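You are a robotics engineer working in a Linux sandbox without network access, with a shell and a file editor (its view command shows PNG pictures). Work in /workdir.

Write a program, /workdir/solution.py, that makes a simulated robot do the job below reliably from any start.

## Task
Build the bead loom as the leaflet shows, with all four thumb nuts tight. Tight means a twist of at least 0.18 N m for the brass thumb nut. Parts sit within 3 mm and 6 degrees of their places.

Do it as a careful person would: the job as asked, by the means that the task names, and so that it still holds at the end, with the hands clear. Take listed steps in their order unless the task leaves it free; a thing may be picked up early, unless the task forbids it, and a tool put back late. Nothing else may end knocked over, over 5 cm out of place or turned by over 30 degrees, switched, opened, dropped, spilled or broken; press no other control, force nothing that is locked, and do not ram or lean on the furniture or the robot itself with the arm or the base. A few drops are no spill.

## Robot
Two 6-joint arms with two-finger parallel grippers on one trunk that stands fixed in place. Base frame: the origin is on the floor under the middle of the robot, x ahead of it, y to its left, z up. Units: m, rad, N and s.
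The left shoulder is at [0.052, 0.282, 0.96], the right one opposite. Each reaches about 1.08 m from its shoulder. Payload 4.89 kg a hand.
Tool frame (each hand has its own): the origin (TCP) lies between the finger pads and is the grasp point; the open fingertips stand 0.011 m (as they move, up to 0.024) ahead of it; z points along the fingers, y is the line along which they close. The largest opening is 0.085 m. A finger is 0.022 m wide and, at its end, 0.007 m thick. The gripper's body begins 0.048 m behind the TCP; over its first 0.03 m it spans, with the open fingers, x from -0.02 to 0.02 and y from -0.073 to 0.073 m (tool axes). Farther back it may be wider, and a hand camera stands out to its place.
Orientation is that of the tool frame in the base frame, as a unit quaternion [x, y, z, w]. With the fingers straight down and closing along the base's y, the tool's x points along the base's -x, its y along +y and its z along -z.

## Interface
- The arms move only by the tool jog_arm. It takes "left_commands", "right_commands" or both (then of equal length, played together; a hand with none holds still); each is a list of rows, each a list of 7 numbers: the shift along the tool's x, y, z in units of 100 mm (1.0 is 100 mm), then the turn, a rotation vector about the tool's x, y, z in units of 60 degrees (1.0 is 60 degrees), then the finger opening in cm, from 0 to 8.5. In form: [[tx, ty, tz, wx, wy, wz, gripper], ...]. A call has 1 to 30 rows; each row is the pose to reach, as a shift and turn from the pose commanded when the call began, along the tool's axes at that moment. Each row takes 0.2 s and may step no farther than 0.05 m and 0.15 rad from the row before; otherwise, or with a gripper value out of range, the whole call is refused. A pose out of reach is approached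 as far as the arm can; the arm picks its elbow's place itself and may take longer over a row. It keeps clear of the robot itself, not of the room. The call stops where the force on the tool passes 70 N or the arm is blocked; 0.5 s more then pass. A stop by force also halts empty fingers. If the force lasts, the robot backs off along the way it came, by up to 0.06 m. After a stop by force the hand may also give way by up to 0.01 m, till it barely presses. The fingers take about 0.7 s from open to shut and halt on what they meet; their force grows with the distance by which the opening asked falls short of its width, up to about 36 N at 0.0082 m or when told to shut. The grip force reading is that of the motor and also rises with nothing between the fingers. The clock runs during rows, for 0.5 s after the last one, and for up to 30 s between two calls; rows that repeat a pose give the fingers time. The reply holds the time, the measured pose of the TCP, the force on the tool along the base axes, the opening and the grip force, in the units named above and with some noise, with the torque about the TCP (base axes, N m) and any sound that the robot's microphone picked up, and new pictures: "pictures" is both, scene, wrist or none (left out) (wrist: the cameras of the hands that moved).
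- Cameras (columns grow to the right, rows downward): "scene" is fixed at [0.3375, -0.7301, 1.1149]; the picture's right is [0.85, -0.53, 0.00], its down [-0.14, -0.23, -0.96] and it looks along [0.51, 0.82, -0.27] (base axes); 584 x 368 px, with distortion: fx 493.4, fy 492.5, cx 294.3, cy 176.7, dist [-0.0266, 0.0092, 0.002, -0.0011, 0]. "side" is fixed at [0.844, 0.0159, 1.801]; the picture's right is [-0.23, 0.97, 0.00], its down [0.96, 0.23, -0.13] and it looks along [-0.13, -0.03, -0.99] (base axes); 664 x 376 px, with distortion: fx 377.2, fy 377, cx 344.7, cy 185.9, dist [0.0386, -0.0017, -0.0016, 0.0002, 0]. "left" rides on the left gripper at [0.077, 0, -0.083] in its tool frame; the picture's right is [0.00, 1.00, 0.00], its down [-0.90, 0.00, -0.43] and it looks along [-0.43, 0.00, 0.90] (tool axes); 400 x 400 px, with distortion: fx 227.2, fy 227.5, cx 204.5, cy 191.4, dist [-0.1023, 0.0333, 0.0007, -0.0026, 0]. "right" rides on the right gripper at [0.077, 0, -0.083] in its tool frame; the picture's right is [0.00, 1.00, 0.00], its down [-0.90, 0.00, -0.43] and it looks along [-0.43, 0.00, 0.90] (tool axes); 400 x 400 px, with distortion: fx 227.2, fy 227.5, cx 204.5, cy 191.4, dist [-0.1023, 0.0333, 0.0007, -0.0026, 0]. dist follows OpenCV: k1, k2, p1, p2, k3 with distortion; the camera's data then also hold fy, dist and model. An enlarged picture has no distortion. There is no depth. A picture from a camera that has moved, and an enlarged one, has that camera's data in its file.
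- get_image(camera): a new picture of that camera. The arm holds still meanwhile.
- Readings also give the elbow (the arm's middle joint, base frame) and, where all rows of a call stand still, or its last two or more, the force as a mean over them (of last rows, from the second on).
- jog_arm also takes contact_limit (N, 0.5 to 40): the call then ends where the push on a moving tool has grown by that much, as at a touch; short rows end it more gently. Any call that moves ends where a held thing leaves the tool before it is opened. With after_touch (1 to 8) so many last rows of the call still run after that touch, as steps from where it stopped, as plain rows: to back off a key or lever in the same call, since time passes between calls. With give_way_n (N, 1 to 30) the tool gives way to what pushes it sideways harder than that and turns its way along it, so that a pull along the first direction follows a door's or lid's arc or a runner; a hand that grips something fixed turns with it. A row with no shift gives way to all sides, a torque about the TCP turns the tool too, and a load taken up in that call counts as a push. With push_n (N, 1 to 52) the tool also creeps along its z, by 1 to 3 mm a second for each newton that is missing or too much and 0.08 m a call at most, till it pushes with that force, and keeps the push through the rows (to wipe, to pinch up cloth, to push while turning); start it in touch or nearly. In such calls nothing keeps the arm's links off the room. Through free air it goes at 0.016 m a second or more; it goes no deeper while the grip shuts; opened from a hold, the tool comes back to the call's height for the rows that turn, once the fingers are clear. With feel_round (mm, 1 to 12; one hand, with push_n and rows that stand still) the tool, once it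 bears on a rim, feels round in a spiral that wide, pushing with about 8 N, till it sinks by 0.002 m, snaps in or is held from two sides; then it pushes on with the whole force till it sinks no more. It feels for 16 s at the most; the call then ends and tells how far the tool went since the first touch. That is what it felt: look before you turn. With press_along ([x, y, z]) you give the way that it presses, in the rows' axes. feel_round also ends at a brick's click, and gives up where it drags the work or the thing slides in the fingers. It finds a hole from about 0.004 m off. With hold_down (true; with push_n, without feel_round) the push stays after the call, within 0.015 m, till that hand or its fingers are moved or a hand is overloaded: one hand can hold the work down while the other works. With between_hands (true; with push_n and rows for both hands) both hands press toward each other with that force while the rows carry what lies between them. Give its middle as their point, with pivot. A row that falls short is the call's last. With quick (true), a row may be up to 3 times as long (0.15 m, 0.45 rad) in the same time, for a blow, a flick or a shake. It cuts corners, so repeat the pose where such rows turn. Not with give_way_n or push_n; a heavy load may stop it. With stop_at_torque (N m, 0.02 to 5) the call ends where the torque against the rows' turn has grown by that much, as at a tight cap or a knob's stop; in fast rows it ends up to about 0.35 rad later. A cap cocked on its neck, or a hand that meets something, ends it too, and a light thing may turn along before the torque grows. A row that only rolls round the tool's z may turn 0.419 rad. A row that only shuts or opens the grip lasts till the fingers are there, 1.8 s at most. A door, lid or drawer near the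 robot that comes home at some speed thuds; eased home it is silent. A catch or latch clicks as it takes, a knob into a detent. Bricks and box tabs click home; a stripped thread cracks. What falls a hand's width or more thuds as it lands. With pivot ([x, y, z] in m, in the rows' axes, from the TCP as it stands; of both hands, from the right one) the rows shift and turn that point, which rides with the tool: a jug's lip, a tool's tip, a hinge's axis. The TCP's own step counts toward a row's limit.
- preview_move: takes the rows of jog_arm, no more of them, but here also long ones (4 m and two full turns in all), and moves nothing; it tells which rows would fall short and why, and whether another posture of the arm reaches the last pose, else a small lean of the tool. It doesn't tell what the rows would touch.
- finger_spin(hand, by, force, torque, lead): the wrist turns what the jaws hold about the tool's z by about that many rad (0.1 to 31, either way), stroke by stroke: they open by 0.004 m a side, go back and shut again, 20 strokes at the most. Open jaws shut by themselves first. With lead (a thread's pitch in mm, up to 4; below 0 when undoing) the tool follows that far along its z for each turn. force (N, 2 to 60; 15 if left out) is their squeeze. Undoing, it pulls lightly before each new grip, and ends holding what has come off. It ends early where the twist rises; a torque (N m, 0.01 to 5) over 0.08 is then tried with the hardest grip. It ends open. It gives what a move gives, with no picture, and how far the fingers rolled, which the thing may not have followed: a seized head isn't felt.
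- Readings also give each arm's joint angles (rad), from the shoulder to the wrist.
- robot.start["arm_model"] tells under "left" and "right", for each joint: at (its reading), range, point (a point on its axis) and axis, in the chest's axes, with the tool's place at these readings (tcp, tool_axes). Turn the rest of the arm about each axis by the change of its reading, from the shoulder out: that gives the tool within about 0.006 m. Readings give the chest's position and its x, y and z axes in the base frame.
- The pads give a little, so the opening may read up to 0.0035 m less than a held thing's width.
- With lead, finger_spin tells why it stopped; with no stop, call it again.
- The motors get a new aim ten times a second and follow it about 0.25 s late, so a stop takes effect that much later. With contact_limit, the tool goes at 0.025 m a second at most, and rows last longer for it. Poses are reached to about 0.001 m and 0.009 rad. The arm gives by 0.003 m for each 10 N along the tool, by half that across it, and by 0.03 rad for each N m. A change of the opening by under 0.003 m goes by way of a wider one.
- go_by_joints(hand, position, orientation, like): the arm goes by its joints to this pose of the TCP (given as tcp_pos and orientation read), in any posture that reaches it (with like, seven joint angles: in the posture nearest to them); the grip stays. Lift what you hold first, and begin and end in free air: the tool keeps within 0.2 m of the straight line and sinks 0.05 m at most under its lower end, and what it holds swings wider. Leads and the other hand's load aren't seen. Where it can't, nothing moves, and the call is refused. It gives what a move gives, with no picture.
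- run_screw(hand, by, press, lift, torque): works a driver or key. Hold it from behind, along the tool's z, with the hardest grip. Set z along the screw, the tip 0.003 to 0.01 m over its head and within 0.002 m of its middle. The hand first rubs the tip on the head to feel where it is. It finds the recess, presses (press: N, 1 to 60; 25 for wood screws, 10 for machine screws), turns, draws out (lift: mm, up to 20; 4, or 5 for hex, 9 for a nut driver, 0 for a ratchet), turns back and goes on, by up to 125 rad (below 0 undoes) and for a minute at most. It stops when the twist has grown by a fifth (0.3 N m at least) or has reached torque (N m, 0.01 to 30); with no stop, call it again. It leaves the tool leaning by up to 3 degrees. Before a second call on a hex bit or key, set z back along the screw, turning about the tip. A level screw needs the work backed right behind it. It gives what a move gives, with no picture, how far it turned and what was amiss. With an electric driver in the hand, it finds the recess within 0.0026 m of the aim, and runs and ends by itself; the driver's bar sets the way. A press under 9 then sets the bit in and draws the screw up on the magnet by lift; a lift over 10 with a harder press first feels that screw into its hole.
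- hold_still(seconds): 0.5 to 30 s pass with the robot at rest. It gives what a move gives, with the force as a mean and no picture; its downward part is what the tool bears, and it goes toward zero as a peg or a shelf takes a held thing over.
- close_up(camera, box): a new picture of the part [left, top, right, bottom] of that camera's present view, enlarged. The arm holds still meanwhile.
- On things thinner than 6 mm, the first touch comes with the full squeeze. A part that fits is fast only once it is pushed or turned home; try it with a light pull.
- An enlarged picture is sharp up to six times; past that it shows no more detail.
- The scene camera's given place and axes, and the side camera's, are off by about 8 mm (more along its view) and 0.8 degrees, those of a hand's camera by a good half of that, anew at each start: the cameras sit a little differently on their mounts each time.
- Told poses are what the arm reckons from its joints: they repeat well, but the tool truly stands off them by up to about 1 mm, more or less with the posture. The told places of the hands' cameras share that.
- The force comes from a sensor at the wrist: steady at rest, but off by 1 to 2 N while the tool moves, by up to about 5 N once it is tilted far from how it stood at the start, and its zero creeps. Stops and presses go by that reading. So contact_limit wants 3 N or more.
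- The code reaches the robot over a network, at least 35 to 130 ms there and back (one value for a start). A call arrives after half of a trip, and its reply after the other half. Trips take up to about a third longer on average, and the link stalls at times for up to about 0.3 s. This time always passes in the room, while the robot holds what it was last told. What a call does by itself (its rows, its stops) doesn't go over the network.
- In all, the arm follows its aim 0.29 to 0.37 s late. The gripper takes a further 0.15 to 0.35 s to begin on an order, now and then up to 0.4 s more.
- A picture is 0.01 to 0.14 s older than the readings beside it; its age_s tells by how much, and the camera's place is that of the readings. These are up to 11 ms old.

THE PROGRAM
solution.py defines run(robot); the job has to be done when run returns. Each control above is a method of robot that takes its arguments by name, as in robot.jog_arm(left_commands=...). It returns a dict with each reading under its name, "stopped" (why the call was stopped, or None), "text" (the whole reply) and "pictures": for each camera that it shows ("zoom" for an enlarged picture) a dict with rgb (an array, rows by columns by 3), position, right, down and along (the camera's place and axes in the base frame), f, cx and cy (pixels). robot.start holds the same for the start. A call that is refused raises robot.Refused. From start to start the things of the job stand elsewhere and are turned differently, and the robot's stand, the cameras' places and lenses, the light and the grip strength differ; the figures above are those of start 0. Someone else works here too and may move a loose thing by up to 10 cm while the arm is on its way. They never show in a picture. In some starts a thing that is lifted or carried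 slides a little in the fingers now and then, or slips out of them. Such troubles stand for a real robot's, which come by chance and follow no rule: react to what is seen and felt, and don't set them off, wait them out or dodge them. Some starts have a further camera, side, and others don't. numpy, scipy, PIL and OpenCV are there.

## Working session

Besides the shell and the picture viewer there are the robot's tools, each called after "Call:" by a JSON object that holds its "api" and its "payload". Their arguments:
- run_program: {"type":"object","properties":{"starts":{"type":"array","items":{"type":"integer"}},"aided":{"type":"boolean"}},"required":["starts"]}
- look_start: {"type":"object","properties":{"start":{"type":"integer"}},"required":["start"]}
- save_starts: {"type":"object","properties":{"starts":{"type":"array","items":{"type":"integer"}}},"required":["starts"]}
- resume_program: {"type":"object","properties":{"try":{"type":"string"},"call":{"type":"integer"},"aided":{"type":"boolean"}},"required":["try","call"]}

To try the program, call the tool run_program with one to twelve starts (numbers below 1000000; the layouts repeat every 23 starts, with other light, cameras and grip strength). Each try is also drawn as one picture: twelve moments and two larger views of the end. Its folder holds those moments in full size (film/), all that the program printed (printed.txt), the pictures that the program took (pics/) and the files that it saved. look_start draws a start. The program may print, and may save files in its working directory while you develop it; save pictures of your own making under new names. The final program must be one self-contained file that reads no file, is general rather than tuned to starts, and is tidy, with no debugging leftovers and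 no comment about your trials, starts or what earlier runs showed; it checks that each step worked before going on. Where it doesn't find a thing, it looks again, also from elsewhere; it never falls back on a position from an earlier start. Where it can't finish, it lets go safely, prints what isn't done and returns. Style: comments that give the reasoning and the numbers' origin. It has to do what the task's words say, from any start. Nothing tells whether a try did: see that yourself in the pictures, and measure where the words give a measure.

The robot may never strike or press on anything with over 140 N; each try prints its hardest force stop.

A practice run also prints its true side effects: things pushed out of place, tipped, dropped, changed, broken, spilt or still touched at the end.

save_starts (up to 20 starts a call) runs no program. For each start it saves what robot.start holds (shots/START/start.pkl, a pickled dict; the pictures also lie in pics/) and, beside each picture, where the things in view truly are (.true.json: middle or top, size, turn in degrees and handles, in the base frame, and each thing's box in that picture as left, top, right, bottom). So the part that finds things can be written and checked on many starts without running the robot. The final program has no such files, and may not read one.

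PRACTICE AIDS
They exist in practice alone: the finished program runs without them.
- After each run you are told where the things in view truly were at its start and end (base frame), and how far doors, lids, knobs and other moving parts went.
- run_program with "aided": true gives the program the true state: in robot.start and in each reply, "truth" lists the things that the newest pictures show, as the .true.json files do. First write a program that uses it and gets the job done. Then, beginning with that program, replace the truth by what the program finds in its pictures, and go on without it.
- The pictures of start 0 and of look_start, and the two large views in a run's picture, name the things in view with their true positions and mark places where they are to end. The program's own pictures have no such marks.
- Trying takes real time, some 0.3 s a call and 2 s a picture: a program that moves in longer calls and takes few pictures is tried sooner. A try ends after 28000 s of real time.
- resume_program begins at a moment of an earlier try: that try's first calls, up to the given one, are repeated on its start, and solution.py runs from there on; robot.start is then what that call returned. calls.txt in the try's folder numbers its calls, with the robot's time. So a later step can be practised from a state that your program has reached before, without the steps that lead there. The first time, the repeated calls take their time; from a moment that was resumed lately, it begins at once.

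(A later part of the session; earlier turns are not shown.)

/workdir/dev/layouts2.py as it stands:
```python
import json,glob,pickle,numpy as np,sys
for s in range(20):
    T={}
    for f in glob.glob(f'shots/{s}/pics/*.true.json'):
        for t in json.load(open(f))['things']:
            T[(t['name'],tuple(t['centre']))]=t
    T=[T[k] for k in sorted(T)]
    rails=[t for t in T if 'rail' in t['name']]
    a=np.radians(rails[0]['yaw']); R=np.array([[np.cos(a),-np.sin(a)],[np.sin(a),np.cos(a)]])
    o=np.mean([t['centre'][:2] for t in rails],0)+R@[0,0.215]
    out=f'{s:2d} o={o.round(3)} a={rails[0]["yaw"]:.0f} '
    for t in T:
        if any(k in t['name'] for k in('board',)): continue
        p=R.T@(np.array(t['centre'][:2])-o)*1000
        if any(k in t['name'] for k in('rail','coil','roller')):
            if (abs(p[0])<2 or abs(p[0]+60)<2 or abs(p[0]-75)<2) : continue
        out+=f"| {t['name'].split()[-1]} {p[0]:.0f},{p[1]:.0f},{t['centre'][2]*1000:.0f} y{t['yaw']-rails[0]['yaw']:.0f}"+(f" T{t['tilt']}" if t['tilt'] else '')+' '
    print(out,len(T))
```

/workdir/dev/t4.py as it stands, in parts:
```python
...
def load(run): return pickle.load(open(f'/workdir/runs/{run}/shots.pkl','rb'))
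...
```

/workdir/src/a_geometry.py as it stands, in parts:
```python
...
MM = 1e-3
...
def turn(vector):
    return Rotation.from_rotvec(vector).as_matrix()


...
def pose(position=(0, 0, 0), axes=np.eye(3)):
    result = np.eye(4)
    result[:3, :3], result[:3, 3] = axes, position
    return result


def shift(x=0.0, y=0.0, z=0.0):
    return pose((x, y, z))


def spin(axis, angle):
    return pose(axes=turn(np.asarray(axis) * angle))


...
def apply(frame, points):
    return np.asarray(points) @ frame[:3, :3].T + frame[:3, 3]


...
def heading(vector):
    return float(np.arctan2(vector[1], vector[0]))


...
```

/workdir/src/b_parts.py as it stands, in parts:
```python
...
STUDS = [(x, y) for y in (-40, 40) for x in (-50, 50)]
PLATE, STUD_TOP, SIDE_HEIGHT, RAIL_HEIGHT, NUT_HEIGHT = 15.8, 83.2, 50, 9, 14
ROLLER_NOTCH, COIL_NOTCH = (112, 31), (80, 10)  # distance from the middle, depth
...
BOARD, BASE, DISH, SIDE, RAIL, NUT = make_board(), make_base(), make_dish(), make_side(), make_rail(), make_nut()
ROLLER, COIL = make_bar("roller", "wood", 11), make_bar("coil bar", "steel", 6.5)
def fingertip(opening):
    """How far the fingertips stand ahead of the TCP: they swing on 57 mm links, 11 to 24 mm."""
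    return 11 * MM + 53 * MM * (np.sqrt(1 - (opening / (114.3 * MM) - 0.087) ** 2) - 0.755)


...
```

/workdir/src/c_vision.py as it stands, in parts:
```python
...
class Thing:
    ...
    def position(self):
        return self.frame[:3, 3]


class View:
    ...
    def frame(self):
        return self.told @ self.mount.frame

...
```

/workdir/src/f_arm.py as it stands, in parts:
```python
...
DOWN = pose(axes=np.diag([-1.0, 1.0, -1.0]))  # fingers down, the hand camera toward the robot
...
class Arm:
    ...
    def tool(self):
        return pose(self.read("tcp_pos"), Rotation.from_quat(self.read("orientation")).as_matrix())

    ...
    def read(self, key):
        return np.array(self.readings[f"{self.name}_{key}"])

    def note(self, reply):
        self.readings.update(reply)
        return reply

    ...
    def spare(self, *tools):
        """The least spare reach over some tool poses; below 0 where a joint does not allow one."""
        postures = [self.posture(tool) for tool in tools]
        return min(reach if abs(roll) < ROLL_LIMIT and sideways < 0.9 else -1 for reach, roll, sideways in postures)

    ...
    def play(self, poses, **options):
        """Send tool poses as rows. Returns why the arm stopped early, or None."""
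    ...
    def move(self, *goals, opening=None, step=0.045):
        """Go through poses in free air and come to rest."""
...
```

```bash
cd /workdir && cat dev/build.sh dev/x_survey.py dev/common.py dev/mosaic.py dev/lib1.py; python3 dev/layouts2.py
```

```text
#!/bin/bash
# build.sh [extra files]: concatenates the sources (and development extras) into solution.py
cd /workdir; cat src/*.py "$@" > solution.py; python3 -m py_compile solution.py

import pickle
def run(robot):
    readings=dict(robot.start)
    arms={h:Arm(robot,readings,h) for h in('left','right')}
    T=robot.start['truth']
    rails=[t for t in T if 'rail' in t['name']]
    yaw=np.radians(rails[0]['yaw'])
    board=pose([*np.mean([t['centre'][:2] for t in rails],0),0.75],turn(Z*yaw))@shift(y=0.215)
    shots=[]
    for h,sg in(('left',1),('right',-1)):
        a=arms[h]; o=arms['right' if h=='left' else 'left']
        o.move(pose(o.shoulder+[0.42,0,0.08])@DOWN)
        for x,y,d,dy,sl in ((-0.02,0.36,0.33,0,0.35),(-0.02,0.2,0.33,0,0.35),(-0.02,0.02,0.33,0,0.35),(0.0,0.12,0.30,-1.2,0.3),(0.0,0.24,0.30,1.0,0.25)):
            tool=a.viewpoint(apply(board,[x,y*sg,0]),d,yaw+dy*sg,sl)
            if tool is None: print('no view',h,y); continue
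            a.move(tool)
            r=a.note(robot.get_image(camera=h))
            shots.append(dict(tag='survey',cam=h,pic=r['pictures'][h],truth=r['truth']+T,read={k:v for k,v in readings.items() if k not in('pictures','truth','arm_model')}))
    pickle.dump(shots,open('shots.pkl','wb'))
import sys,glob,pickle,time
sys.path.insert(0,'/workdir/dev')
for f in sorted(glob.glob('/workdir/src/[a-e]_*.py')): exec(compile(open(f).read(),f,'exec'))
from mosaic import mosaic
np.set_printoptions(precision=2,suppress=True,linewidth=170)
SH={'base':BASE,'dish':DISH,'side':SIDE,'rail':RAIL,'roller':ROLLER,'bar':COIL,'nut':NUT,'board':BOARD}
def from_truth(t):
    sh=SH.get(t['name'].split()[-1])
    if sh is None: return None
    p=np.array(t['centre'],float); yaw=np.radians(t['yaw'])
    if sh is BASE: p[2]-=0.042
    if sh is BOARD: p[2]=0.75; yaw+=np.pi/2
    if sh in(ROLLER,COIL): yaw+=np.pi/2
    return Thing(sh,pose(p,turn(Z*yaw)))
def mkview(s,mounts):
    h=s['cam']; r=s['read']
    if h not in('left','right'): return View(s['pic'])
    tool=pose(r[h+'_tcp_pos'],Rotation.from_quat(r[h+'_orientation']).as_matrix())
    return View(s['pic'],mounts[h],tool,r[h+'_grip_width'])
def overlay(v,things,k=3,crop=None,found=None):
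    im=cv2.resize(v.rgb,None,fx=k,fy=k,interpolation=cv2.INTER_CUBIC)
    for t in things:
        P,_,o=t.shape.edges_from(apply(inverse(t.frame),v.frame[:3,3]))
        W=apply(t.frame,P); s=v.shows(W,things)
        for (u,w),oo in zip((v.project(W[s])+0.5)*k-0.5,o[s]):
            cv2.circle(im,(int(u*16),int(w*16)),int(16*1.1),(255,0,0) if oo.any() else (0,255,0),-1,cv2.LINE_AA,4)
    if crop: im=im[crop[1]*k:crop[3]*k,crop[0]*k:crop[2]*k]
    return im
def show(t): return f"{t.shape.name} {t.position*1000} rot {np.degrees(turn_vector(t.frame))} s={t.support:.2f}"
LEVEL=[0.02,0.02,0.02,1e-4,1e-4,0.1]
import sys,glob
from PIL import Image, ImageDraw
def mosaic(fs,out,cols=3,size=500,rot=0):
    rows=(len(fs)+cols-1)//cols
    W=Image.new('RGB',(cols*size,rows*size))
    for i,f in enumerate(fs):
        im=Image.open(f).convert('RGB') if isinstance(f,str) else Image.fromarray(f)
        if rot: im=im.rotate(rot)
        k=size/max(im.size); im=im.resize((int(im.size[0]*k),int(im.size[1]*k)),Image.LANCZOS)
        if isinstance(f,str): ImageDraw.Draw(im).text((3,3),f.split('/')[-1],fill=(255,255,0))
        W.paste(im,((i%cols)*size,(i//cols)*size))
    W.save(out)
if __name__=='__main__':
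    mosaic(sys.argv[4:],'/workdir/dev/v.png',int(sys.argv[1]),int(sys.argv[2]),int(sys.argv[3]))
import numpy as np, pickle, time
from scipy.spatial.transform import Rotation as Rot
DOWN=np.diag([-1.,1.,-1.])
def Rz(a): return Rot.from_euler('z',a).as_matrix()
def Ry(a): return Rot.from_euler('y',a).as_matrix()
def Rx(a): return Rot.from_euler('x',a).as_matrix()
LOG=open('log.txt','w')
def log(*a): print(*a,file=LOG,flush=True)
class Bot:
    def __init__(s,robot):
        s.r=robot; s.last=dict(robot.start); s.grip={h:8.5 for h in('left','right')}
        s.shots=[]; s.C={h:s.pose(h) for h in s.grip}
        for h in s.grip: s.grip[h]=min(8.5,s.last[h+'_grip_width']*100) if s.last[h+'_grip_force']<5 else 0
    def upd(s,r):
        s.last.update({k:v for k,v in r.items()}); return r
    def pose(s,h):
        return np.array(s.last[h+'_tcp_pos']),Rot.from_quat(s.last[h+'_orientation']).as_matrix()
    def sync(s,h): s.C[h]=s.pose(h)
    def move(s,h,p=None,R=None,g=None,step=0.045,astep=0.14,hold=0,**kw):
        if g is not None: s.grip[h]=g
        while True:
            p0,R0=s.C[h]
            R1=R0 if R is None else R
            p1=p0 if p is None else np.array(p,float)
            d=R0.T@(p1-p0); w=Rot.from_matrix(R0.T@R1).as_rotvec()
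            n=max(1,int(np.ceil(max(np.linalg.norm(d)/step,np.linalg.norm(w)/astep))))
            m=min(n,30-hold)
            rows=[[*(d*k/n*10),*(w*k/n/(np.pi/3)),s.grip[h]] for k in range(1,m+1)]
            rows+=rows[-1:]*hold
            r=s.upd(s.r.jog_arm(**{h+'_commands':[[float(x) for x in row] for row in rows]},**kw))
            s.C[h]=(p0+R0@d*m/n,R0@Rot.from_rotvec(w*m/n).as_matrix())
            if r['stopped'] or 'push_n' in kw or np.linalg.norm(s.C[h][0]-s.pose(h)[0])>0.003: s.sync(h)
            if m==n or r['stopped']:
                if r['stopped']: log('STOPPED',r['stopped'][:150])
                return r
    def shot(s,cam,box=None,tag=''):
        r=s.r.get_image(camera=cam) if box is None else s.r.close_up(camera=cam,box=box)
        s.upd(r)
        p=r['pictures'][cam if box is None else 'zoom']
        s.shots.append(dict(tag=tag,cam=cam,pic=p,truth=r.get('truth'),read={k:v for k,v in s.last.items() if k not in('pictures','truth','arm_model')}))
        return p
    def save(s): pickle.dump(s.shots,open('shots.pkl','wb'))
def brief(b,h,tag=''):
    r=b.last
    p,R=b.pose(h)
    log(tag,'t',r['t'],np.round(p*1000,1),'rv',np.round(np.degrees(Rot.from_matrix(R@DOWN.T).as_rotvec()),1),'F',r[h+'_contact_force'],'T',r[h+'_torque'],'w',r[h+'_grip_width'],r[h+'_grip_force'])
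def truth(b,name=None,cam='side',quiet=False):
    r=b.r.get_image(camera=cam)
    T=[t for t in r['truth'] if name is None or name in t['name']]
    if not quiet:
        for t in T: log('   truth',t['name'],t['centre'],t['yaw'],t['tilt'],t['foot_top_z'])
    return T
def extra(r):
    keys=('t:','left_','right_','chest','left joints','right joints')
    for l in r['text'].split('\n'):
        if not l.startswith(keys): log('   >>',l)
def aim(b,h,target,dist,yaw=0.,tilt=0.,**kw):
    R=Rz(yaw)@Ry(0.4446-tilt)@DOWN
    along=R@np.array([-0.43,0,0.903])
    cam=np.array(target)-dist*along
    p=cam-R@np.array([0.077,0,-0.083])
    return b.move(h,p,R,hold=1,**kw)
 0 o=[0.81  0.025] a=0 | base 65,0,792 y-90 | nut -180,-58,747 y70 | nut -175,-123,749 y-35 T22 | nut -62,-135,757 y47 | nut -41,-73,757 y-61 | side 0,190,775 y0 | side 0,245,775 y0 | dish -112,-3,759 y77  15
 1 o=[0.858 0.031] a=0 | base 64,0,792 y-90 | nut -159,91,757 y2 | nut -112,-145,757 y-69 | nut -43,-150,757 y51 | nut -8,-346,757 y-63 | side -70,262,775 y-177 | side -1,190,775 y0 | dish -82,7,759 y28  14
 2 o=[0.625 0.52 ] a=45 | base 66,-0,792 y-90 | nut -190,34,747 y-17 | nut -195,-121,747 y-4 | nut -86,-147,757 y-194 | nut -107,-352,757 y33 | side -70,267,775 y0 | side -0,190,775 y0 | dish -74,75,759 y-90  14
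 3 o=[0.81  0.025] a=0 | base 65,0,792 y-90 | nut -197,-135,747 y49 | nut -191,-64,747 y55 | nut -187,-184,747 y-83 | nut -44,129,757 y133 | side 0,190,775 y0 | side 0,245,775 y0 | dish -133,56,759 y168  15
 4 o=[0.81  0.125] a=0 | base 65,0,792 y-90 | nut -176,-226,749 y87 T23 | nut -151,-138,757 y-22 | nut -103,-90,757 y-124 | nut 43,-394,747 y-142 | side -33,204,775 y-177 | side 0,245,775 y0 | dish -64,104,759 y-69  15
 5 o=[ 0.86  -0.025] a=0 | base 65,-0,792 y-90 | nut -175,160,749 y-81 T22 | nut -121,-346,757 y146 | nut -42,-71,757 y141 | nut -23,-14,757 y-26 | side 0,190,775 y0 | side 53,411,748 y173 T90 | dish -182,-84,755 y-88 T13  14
 6 o=[0.81  0.075] a=0 | base 65,0,792 y-90 | nut -182,-158,747 y-165 | nut -148,-33,757 y22 | nut -142,105,757 y-20 | nut -42,-107,757 y97 | side 0,190,775 y0 | side 0,245,775 y0 | dish -59,7,759 y87  15
 7 o=[0.86  0.025] a=0 | base 65,0,792 y-90 | nut -180,165,747 y92 | nut -173,-248,752 y-98 T63 | nut -172,85,752 y64 T56 | nut -127,13,757 y-80 | side 0,190,775 y0 | side 0,245,775 y0 | dish -69,92,759 y151  14
 8 o=[0.81  0.075] a=0 | base 65,0,792 y-90 | nut -191,97,747 y-27 | nut -189,40,747 y-111 | nut -158,-122,757 y-71 | nut -149,-344,757 y72 | side 0,190,775 y0 | side 0,245,775 y0 | dish -59,88,759 y88  15
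 9 o=[0.86  0.075] a=0 | base 65,0,792 y-90 | nut -174,-168,751 y-98 T47 | nut -159,-325,757 y-162 | nut -153,-79,757 y-115 | nut 14,264,757 y111 | side -79,391,748 y-180 T90 | side 0,190,775 y0 | dish -126,102,759 y35  15
10 o=[ 0.86  -0.025] a=0 | base 65,-0,792 y-90 | nut -174,-231,750 y158 T47 | nut -138,-59,757 y-114 | nut -104,-341,757 y-97 | nut -37,-3,757 y-177 | side 0,190,775 y0 | side 0,245,775 y0 | dish -44,93,759 y-76  15
11 o=[0.86  0.075] a=0 | base 65,0,792 y-90 | nut -173,197,751 y-155 T51 | nut -163,-109,757 y81 | nut -100,-370,749 y-76 T23 | nut -61,-143,757 y12 | side -32,262,775 y6 | side 0,190,775 y0 | dish -113,43,759 y147  15
12 o=[0.86  0.025] a=0 | base 65,0,792 y-90 | nut -182,3,747 y-176 | nut -178,-272,749 y83 T16 | nut -174,162,751 y-117 T47 | nut -24,-113,757 y-27 | side 0,190,775 y0 | side 85,400,748 y179 T90 | dish -54,13,759 y-67  14
13 o=[0.86  0.125] a=0 | base 46,13,792 y92 | nut -153,-93,757 y159 | nut -106,-34,757 y-126 | nut -89,192,757 y96 | nut 78,-378,747 y164 | side -162,228,775 y96 | side 120,390,748 y174 T90 | dish -75,75,759 y-90  15
14 o=[0.81  0.125] a=0 | base 65,0,792 y-90 | nut -175,-17,749 y60 T23 | nut -132,129,757 y-179 | nut -99,-16,757 y-62 | nut -18,-392,747 y107 | side 0,190,775 y0 | side 0,245,775 y0 | dish -84,-109,759 y-132  15
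15 o=[ 0.81  -0.025] a=0 | base 65,-0,792 y-90 | nut -193,61,747 y121 | nut -173,-236,751 y84 T52 | nut -148,100,757 y-173 | nut -119,-115,757 y-14 | side 0,190,775 y0 | side 121,393,765 y-17 | dish -75,75,759 y-90  15
16 o=[ 0.81  -0.025] a=0 | base 65,-0,792 y-90 | nut -185,-4,747 y21 | nut -178,45,749 y67 T16 | nut -157,-295,757 y53 | nut -54,-82,757 y-3 | side -53,380,765 y179 | side 0,190,775 y0 | dish -154,-106,759 y69  14
17 o=[0.81  0.075] a=0 | base 65,0,792 y-90 | nut -173,210,751 y156 T54 | nut -74,154,757 y17 | nut -43,-375,747 y-22 | nut -20,81,757 y-2 | side 0,190,775 y0 | side 0,245,775 y0 | dish -111,380,755 y-172 T11  14
18 o=[0.81  0.025] a=0 | base 65,0,792 y-90 | nut -182,52,747 y-143 | nut -174,176,751 y-82 T47 | nut -149,-9,757 y-102 | nut -52,-357,757 y104 | side 0,190,775 y0 | side 0,245,775 y0 | dish -107,-97,759 y1  15
19 o=[ 0.81  -0.025] a=0 | base 65,-0,792 y-90 | nut -190,62,747 y-108 | nut -187,-191,747 y-45 | nut -95,-375,747 y140 | nut -21,117,757 y-73 | side 0,190,775 y0 | side 0,245,775 y0 | dish -85,22,759 y-178  15
```

View /workdir/start0/pics/000_scene.png

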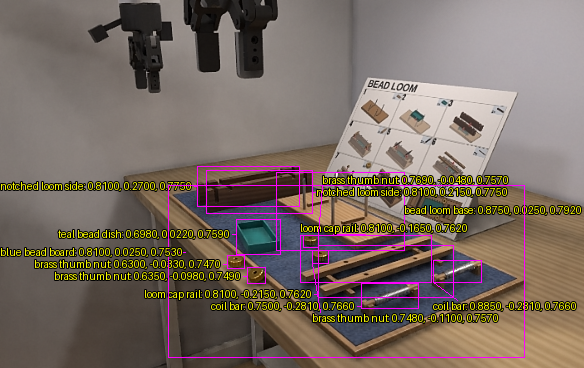

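```bash
cd /workdir && ls runs/008_start13 runs/008_start13/pics shots/2 shots/2/pics && python3 dev/mosaic.py 4 400 0 runs/008_start13/pics/*left.png runs/008_start13/pics/*right.png
```

```text
runs/008_start13:
calls.txt
film
film.png
pics
printed.txt
shots.pkl
solution.py

runs/008_start13/pics:
000_left.json
000_left.png
000_right.json
000_right.png
000_scene.json
000_scene.png
000_side.json
000_side.png
003_left.json
003_left.png
006_left.json
006_left.png
008_left.json
008_left.png
011_left.json
011_left.png
014_left.json
014_left.png
018_right.json
018_right.png
020_right.json
020_right.png
022_right.json
022_right.png
025_right.json
025_right.png
028_right.json
028_right.png

shots/2:
pics
start.pkl

shots/2/pics:
000_left.json
000_left.png
000_left.true.json
000_right.json
000_right.png
000_right.true.json
000_scene.json
000_scene.png
000_scene.true.json
000_side.json
000_side.png
000_side.true.json
```

View /workdir/dev/v.png

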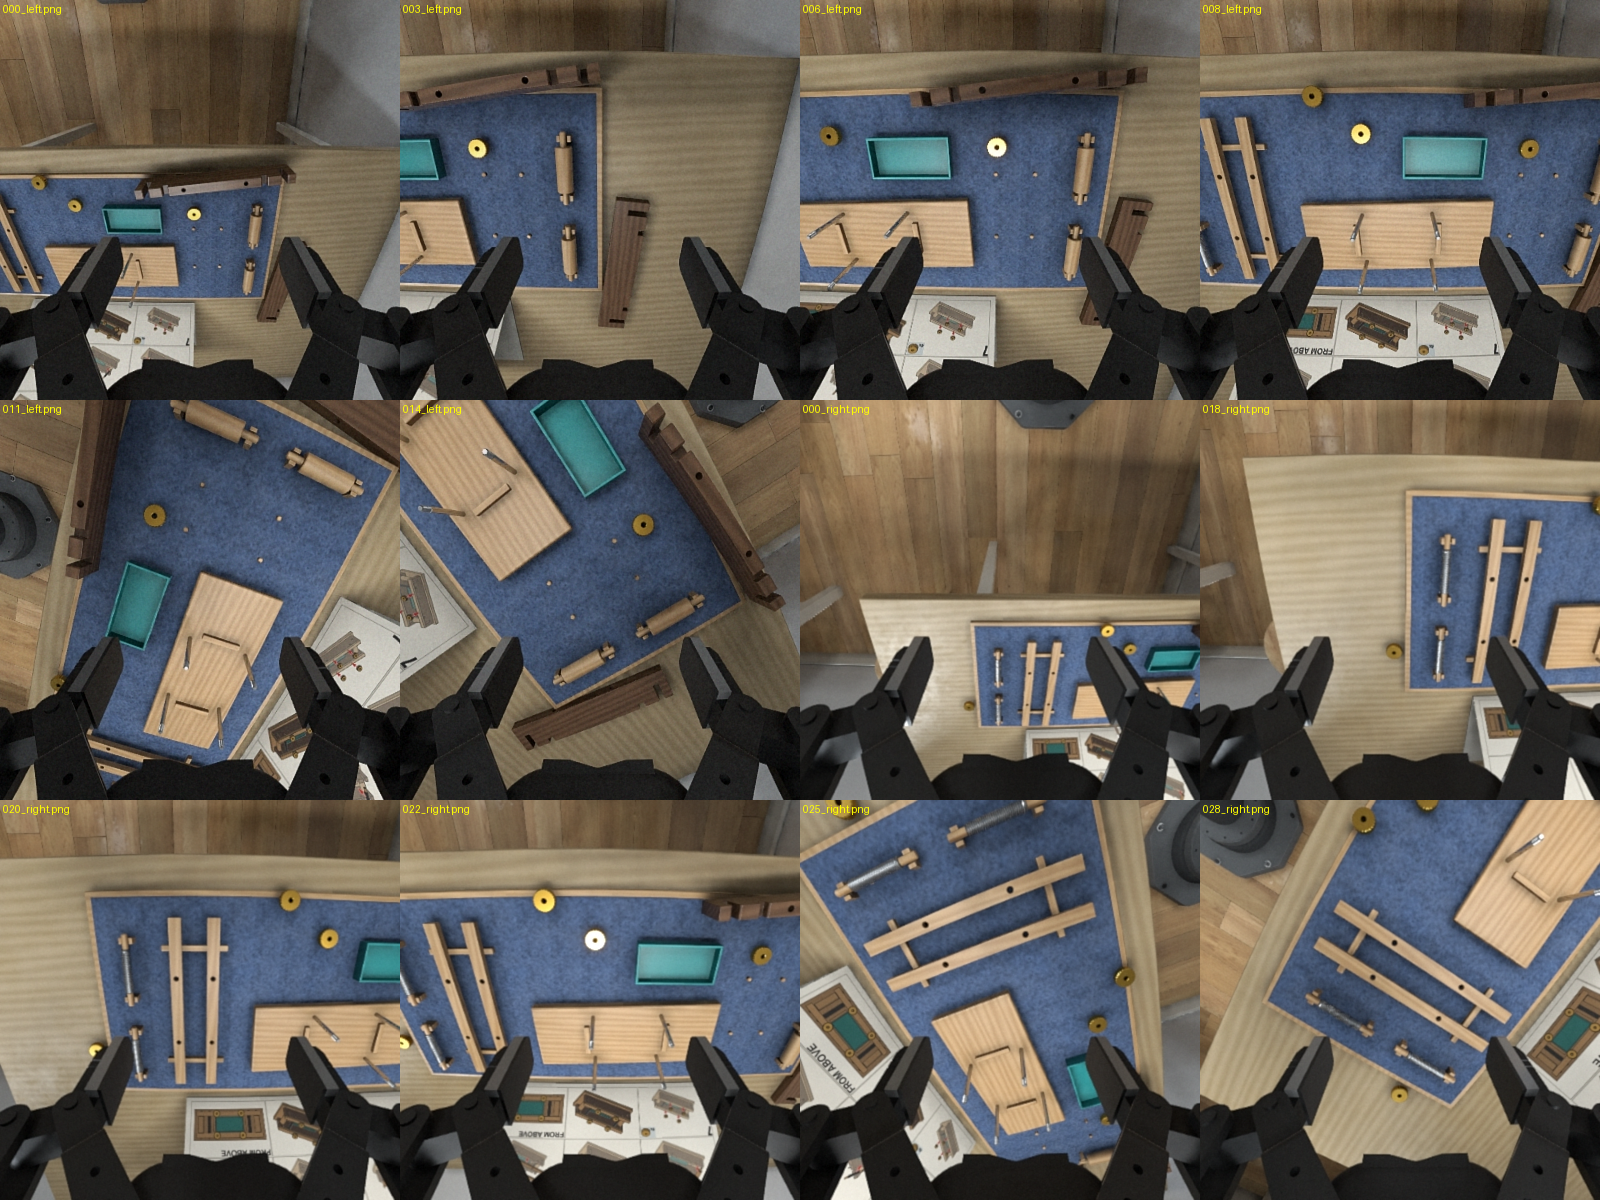

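```bash
cd /workdir && python3 - <<'E'
import json
for t in json.load(open('shots/18/pics/000_side.true.json')): print(t)
E
cat runs/008_start13/calls.txt | cut -c1-200 | head -40
```

```text
time_s
things
1 2.5 s jog_arm
2 4.9 s jog_arm
3 5.0 s get_image
4 7.1 s jog_arm
5 7.2 s get_image
6 9.2 s jog_arm
7 9.3 s get_image
8 12.7 s jog_arm
9 12.8 s get_image
10 18.4 s jog_arm
11 18.5 s get_image
12 21.7 s jog_arm
13 24.9 s jog_arm
14 25.0 s get_image
15 26.9 s jog_arm
16 27.1 s get_image
17 29.2 s jog_arm
18 29.4 s get_image
19 32.8 s jog_arm
20 32.9 s get_image
21 38.2 s jog_arm
22 38.4 s get_image
```

```bash
cd /workdir && python3 - <<'E'
import json
for t in json.load(open('shots/18/pics/000_side.true.json'))['things']: print(t)
E
cat > dev/x_proto.py <<'E'

import pickle,time,traceback
LOG=open('log.txt','w')
np.set_printoptions(precision=1,suppress=True,linewidth=170)
def log(*a): print(*a,file=LOG,flush=True)
SH={'base':BASE,'dish':DISH,'side':SIDE,'rail':RAIL,'roller':ROLLER,'bar':COIL,'nut':NUT,'board':BOARD}
def from_truth(t):
    sh=SH.get(t['name'].split()[-1])
    if sh is None: return None
    p=np.array(t['centre'],float); yaw=np.radians(t['yaw'])
    if sh is BASE: p[2]-=0.042
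    if sh is BOARD: p[2]=0.75; yaw+=np.pi/2
    if sh in(ROLLER,COIL): yaw+=np.pi/2
    return Thing(sh,pose(p,turn(Z*yaw)))
def run(robot):
    shots=[]
    try: go(robot,shots)
    except Exception: log(traceback.format_exc()); print(traceback.format_exc())
    pickle.dump(shots,open('shots.pkl','wb'))
def go(robot,shots):
    readings=dict(robot.start)
    L,R=[Arm(robot,readings,h) for h in('left','right')]
    T0=time.time()
    def brief(a,tag):
        log(tag,'t',readings['t'],'real %.0f'%(time.time()-T0),a.tool[:3,3]*1000,'F',a.read('contact_force'),'T',list(a.read('torque')),'w',a.width,a.read('grip_force'),readings.get('stopped'))
        for l in readings['text'].split('\n'):
            if not l.startswith(('t:','left_','right_','chest','left joints','right joints')): log('   >>',l[:400])
    known={}
    def truth(cam='side'):
        r=robot.get_image(camera=cam); return r['truth']
    def find(sh,near,cam='side'):
        T=truth(cam); c=[(np.linalg.norm(from_truth(t).position[:2]-np.array(near)[:2]),i) for i,t in enumerate(T) if from_truth(t) and from_truth(t).shape is sh]
        t=T[min(c)[1]]; log('  truth',t['name'],t['centre'],t['yaw'],t['tilt'],'d %.1f'%(1000*min(c)[0])); return from_truth(t)
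    def shot(a,tag):
        r=a.note(robot.get_image(camera=a.name))
        shots.append(dict(tag=tag,cam=a.name,pic=r['pictures'][a.name],truth=r['truth'],read={k:v for k,v in readings.items() if k not in('pictures','truth','arm_model')}))
    def up(f,h): return shift(z=h)@f
    def at(f,z): return up(f,z-f[2,3])
    def park(a): a.move(at(a.aim,0.95),pose(a.shoulder+[0.40,0,0.05])@DOWN)
    def grip(a,w):
        a.opening=w; a.play([a.aim])
    def lower(a,goal,step,limit):
        n=max(1,int(np.ceil(np.linalg.norm(goal[:3,3]-a.aim[:3,3])/step)))
        return a.play([pose(a.aim[:3,3]+(goal[:3,3]-a.aim[:3,3])*k/n,goal[:3,:3]) for k in range(1,n+1)],contact_limit=limit)
    def pick(a,tool,w,tag):
        log('PICK',tag,'spare',a.spare(tool,at(tool,0.9)))
        a.move(at(a.aim,max(a.aim[2,3],0.92)),at(tool,0.9),opening=w); shot(a,tag+' hover')
        a.move(tool); shot(a,tag+' low'); grip(a,0); brief(a,'gripped')
        a.move(up(tool,0.03),step=0.02); a.move(at(tool,0.92)); brief(a,'lifted'); shot(a,tag+' held')
    def place(a,tool,enter,w,tag):
        log('PLACE',tag,'spare',a.spare(tool,at(tool,0.92)))
        a.move(at(tool,0.92),up(tool,enter+0.006)); shot(a,tag+' over'); brief(a,'over')
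        if enter>0.012:
            lower(a,up(tool,enter-0.008),0.002,6); brief(a,'entered')
            lower(a,up(tool,0.003),0.02,8); brief(a,'slid')
        lower(a,up(tool,-0.003),0.0015,4); brief(a,'seated'); shot(a,tag+' seated')
        grip(a,w); a.move(up(a.aim,0.06)); shot(a,tag+' after')
    park(R); park(L)
    base=find(BASE,[0.875,0.025])
    # base
    stud=np.array([50,-40,0])*MM if base.frame[1,0]>0 else np.array([-50,40,0])*MM
    opts=[np.array([x,y,0])*MM for x,y in STUDS]
    stud=max(opts,key=lambda s:apply(base.frame,s)@[-1,1,0])
    g=pose(stud+[0,0,0.062],turn(Z*(heading(stud)+np.pi/2)))@DOWN
    g=max([g,g@spin(Z,np.pi)],key=lambda q:-(base.frame@q)[0,0])
    t=base.frame@g
    L.move(at(t,0.9),opening=0.03); shot(L,'base hover'); L.move(t); shot(L,'base low'); grip(L,0); brief(L,'base gripped')
    L.move(up(t,0.012),step=0.01); brief(L,'base up'); find(BASE,base.position)
    t2=shift(x=-0.058)@t
    L.move(up(t2,0.012),step=0.02); lower(L,up(t2,-0.002),0.002,8); brief(L,'base down'); grip(L,0.03); L.move(at(t2,0.92)); park(L)
    base=find(BASE,[0.817,0.025]); B=base.frame
    if B[1,0]<0: B=B@spin(Z,np.pi)
    # dish
    d=find(DISH,[0.70,-0.07]); g=shift(z=(-6*MM+fingertip(0.056)))@DOWN
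    pick(R,d.frame@g,0.075,'dish'); place(R,B@shift(z=(PLATE+9)*MM)@g,0.008,0.066,'dish'); park(R); find(DISH,B[:3,3])
    for y,v in((0.215,-40),(0.27,40)):
        s=find(SIDE,[0.81,y]); g=shift(z=0.023)@DOWN
        pick(L,s.frame@g,0.04,'side'); 
        tgt=B@shift(0,v*MM,(PLATE+25)*MM)@spin(Z,np.pi)
        L.move(at(L.aim,0.93)); place(L,tgt@g,(STUD_TOP-PLATE)*MM,0.03,'side'); park(L); find(SIDE,tgt[:3,3])
    for sh,arms,ys,notch,dz in((ROLLER,(L,L),0.334,ROLLER_NOTCH,8),(COIL,(R,R),-0.281,COIL_NOTCH,6)):
        for a,x,sg in zip(arms,(0.75,0.885),(-1,1) if sh is ROLLER else (1,-1)):
            s=find(sh,[x,ys]); f=s.frame if s.frame[0,0]>0 else s.frame@spin(Z,np.pi)
            g=shift(z=-dz*MM)@spin(Y,-0.2)@shift(z=fingertip(0.02))@DOWN
            pick(a,f@g,0.04,sh.name)
            tgt=B@shift(sg*notch[0]*MM,0,(PLATE+50-notch[1]+4)*MM)@spin(Z,-np.pi/2)
            place(a,tgt@g,notch[1]*MM,0.03,sh.name); park(a); find(sh,tgt[:3,3])
    for y,v in((-0.165,-40),(-0.215,40)):
        s=find(RAIL,[0.81,y]); f=s.frame if s.frame[0,0]>0 else s.frame@spin(Z,np.pi); g=shift(x=-0.02,z=-4*MM+fingertip(0.016))@DOWN
        pick(R,f@g,0.036,'rail'); tgt=B@shift(0,v*MM,(PLATE+54.5)*MM)
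        place(R,tgt@g,(STUD_TOP-PLATE-50)*MM,0.03,'rail'); park(R); find(RAIL,tgt[:3,3])
    for a,near,(u,v),kw in((L,[0.628,0.077],(50,40),dict(torque=0.3)),(R,[0.661,0.016],(-50,40),dict(torque=0.25,force=30)),(R,[0.758,-0.332],(-50,-40),dict())):
        s=find(NUT,near); g=shift(z=-4*MM+fingertip(0.026))@DOWN
        pick(a,pose(s.position)@g,0.045,'nut')
        t=pose(apply(B,np.array([u,v,STUD_TOP+7])*MM))@g
        a.move(at(t,0.92),up(t,0.006)); shot(a,'nut over'); lower(a,up(t,-0.006),0.001,4); brief(a,'nut on stud'); shot(a,'nut on'); 
        for k in range(4):
            a.note(robot.finger_spin(hand=a.name,by=31,lead=1.0,**kw)); a.aim=a.tool; brief(a,'spin'); shot(a,'nut spun')
            for t in shots[-1]['truth']:
                if 'nut' in t['name'] or 'base' in t['name']: log('     ',{k:v for k,v in t.items() if k not in('box','size')})
            if 'twist' in readings['text'] or 'torque' in (readings['stopped'] or ''): break
        a.opening=0.045; a.move(up(a.aim,0.06)); park(a)
E
dev/build.sh dev/x_proto.py
```

```text
{'name': 'bead loom base', 'centre': [0.875, 0.025, 0.792], 'size': [0.28, 0.114, 0.083], 'yaw': -90.0, 'tilt': 0, 'foot_top_z': [0.75, 0.833], 'box': [220, 133, 363, 230]}
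{'name': 'teal bead dish', 'centre': [0.703, -0.072, 0.759], 'size': [0.11, 0.056, 0.018], 'yaw': 1.0, 'tilt': 0, 'foot_top_z': [0.75, 0.768], 'box': [345, 204, 394, 264]}
{'name': 'notched loom side', 'centre': [0.81, 0.215, 0.775], 'size': [0.26, 0.016, 0.05], 'yaw': 0.0, 'tilt': 0, 'foot_top_z': [0.75, 0.8], 'box': [186, 179, 243, 306]}
{'name': 'loom cap rail', 'centre': [0.81, -0.165, 0.762], 'size': [0.26, 0.016, 0.009], 'yaw': 0.0, 'tilt': 0, 'foot_top_z': [0.758, 0.767], 'box': [359, 120, 420, 227]}
{'name': 'warp roller', 'centre': [0.885, 0.334, 0.766], 'size': [0.022, 0.1, 0.022], 'yaw': -90.0, 'tilt': 15, 'foot_top_z': [0.752, 0.779], 'box': [135, 210, 155, 256]}
{'name': 'coil bar', 'centre': [0.885, -0.281, 0.766], 'size': [0.013, 0.1, 0.013], 'yaw': -90.0, 'tilt': 15, 'foot_top_z': [0.758, 0.774], 'box': [408, 103, 433, 142]}
{'name': 'notched loom side', 'centre': [0.81, 0.27, 0.775], 'size': [0.26, 0.016, 0.05], 'yaw': 0.0, 'tilt': 0, 'foot_top_z': [0.75, 0.8], 'box': [159, 189, 215, 319]}
{'name': 'loom cap rail', 'centre': [0.81, -0.215, 0.762], 'size': [0.26, 0.016, 0.009], 'yaw': 0.0, 'tilt': 0, 'foot_top_z': [0.758, 0.767], 'box': [379, 111, 442, 218]}
{'name': 'warp roller', 'centre': [0.75, 0.334, 0.766], 'size': [0.022, 0.1, 0.022], 'yaw': -90.0, 'tilt': 15, 'foot_top_z': [0.752, 0.779], 'box': [154, 271, 175, 321]}
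{'name': 'coil bar', 'centre': [0.75, -0.281, 0.766], 'size': [0.013, 0.1, 0.013], 'yaw': -90.0, 'tilt': 15, 'foot_top_z': [0.758, 0.774], 'box': [437, 153, 463, 195]}
{'name': 'brass thumb nut', 'centre': [0.758, -0.332, 0.757], 'size': [0.026, 0.026, 0.014], 'yaw': 104.0, 'tilt': 0, 'foot_top_z': [0.75, 0.764], 'box': [462, 156, 476, 170]}
{'name': 'brass thumb nut', 'centre': [0.628, 0.077, 0.747], 'size': [0.026, 0.026, 0.014], 'yaw': -143.0, 'tilt': 0, 'foot_top_z': [0.74, 0.754], 'box': [309, 293, 323, 307]}
{'name': 'brass thumb nut', 'centre': [0.661, 0.016, 0.757], 'size': [0.026, 0.026, 0.014], 'yaw': -102.0, 'tilt': 0, 'foot_top_z': [0.75, 0.764], 'box': [331, 263, 344, 277]}
{'name': 'brass thumb nut', 'centre': [0.636, 0.201, 0.751], 'size': [0.026, 0.026, 0.014], 'yaw': -82.0, 'tilt': 47, 'foot_top_z': [0.734, 0.767], 'box': [246, 317, 260, 331]}
{'name': 'blue bead board', 'centre': [0.81, 0.025, 0.753], 'size': [0.72, 0.33, 0.027], 'yaw': -90.0, 'tilt': 0, 'foot_top_z': [0.74, 0.767], 'box': [112, 85, 496, 340]}
```

Call:
{"api": "run_program", "payload": {"starts": [18], "aided": true}}

```text
start 18: the program ran to its end; ended at 238 s after 171 calls; force stops 0; side effects: none; picture: runs/009_start18/film.png
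truly, at the start (base frame, m): bead loom base middle [0.875, 0.025, 0.792], turned -90.0 degrees; teal bead dish middle [0.703, -0.072, 0.759], turned 1.0 degrees; notched loom side middle [0.81, 0.215, 0.775], turned 0.0 degrees; loom cap rail middle [0.81, -0.165, 0.762], turned 0.0 degrees; warp roller middle [0.885, 0.334, 0.766], turned -90.0 degrees; coil bar middle [0.885, -0.281, 0.766], turned -90.0 degrees; notched loom side middle [0.81, 0.27, 0.775], turned 0.0 degrees; loom cap rail middle [0.81, -0.215, 0.762], turned 0.0 degrees; warp roller middle [0.75, 0.334, 0.766], turned -90.0 degrees; coil bar middle [0.75, -0.281, 0.766], turned -90.0 degrees; brass thumb nut middle [0.758, -0.332, 0.757], turned 104.0 degrees; brass thumb nut middle [0.628, 0.077, 0.747], turned -143.0 degrees; brass thumb nut middle [0.661, 0.016, 0.757], turned -102.0 degrees; brass thumb nut middle [0.636, 0.201, 0.751], turned -82.0 degrees; blue bead board middle [0.81, 0.025, 0.753], turned -90.0 degrees
truly, at the end (base frame, m): bead loom base middle [0.817, 0.024, 0.792], turned -91.0 degrees; teal bead dish middle [0.817, 0.025, 0.776], turned 89.0 degrees; notched loom side middle [0.857, 0.023, 0.792], turned -91.0 degrees; loom cap rail middle [0.857, 0.023, 0.827], turned 89.0 degrees; warp roller middle [0.819, 0.136, 0.791], turned -91.0 degrees; coil bar middle [0.815, -0.056, 0.811], turned -91.0 degrees; notched loom side middle [0.777, 0.025, 0.792], turned -91.0 degrees; loom cap rail middle [0.81, -0.215, 0.762], turned 0.0 degrees; warp roller middle [0.814, -0.088, 0.791], turned -91.0 degrees; coil bar middle [0.819, 0.104, 0.811], turned -91.0 degrees; brass thumb nut middle [0.758, -0.332, 0.757], turned 104.0 degrees; brass thumb nut middle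 [0.628, 0.077, 0.747], turned -143.0 degrees; brass thumb nut middle [0.661, 0.016, 0.757], turned -102.0 degrees; brass thumb nut middle [0.636, 0.201, 0.75], turned -82.0 degrees; blue bead board middle [0.81, 0.025, 0.753], turned -90.0 degrees; bead loom leaflet middle [1.082, -0.037, 0.873], turned -89.0 degrees
Traceback (most recent call last):
  File "solution.py", line 581, in run
    try: go(robot,shots)
         ~~^^^^^^^^^^^^^
  File "solution.py", line 655, in go
    place(R,tgt@g,(STUD_TOP-PLATE-50)*MM,0.03,'rail'); park(R); find(RAIL,tgt[:3,3])
                                                       ~~~~^^^
  File "solution.py", line 603, in park
    def park(a): a.move(at(a.aim,0.95),pose(a.shoulder+[0.40,0,0.05])@DOWN)
                 ~~~~~~^^^^^^^^^^^^^^^^^^^^^^^^^^^^^^^^^^^^^^^^^^^^^^^^^^^^
  File "solution.py", line 545, in move
    raise Trouble(f"the {self.name} arm did not arrive ({stopped or 'out of reach'})")
<run_path>.Trouble: the right arm did not arrive (out of reach)
```

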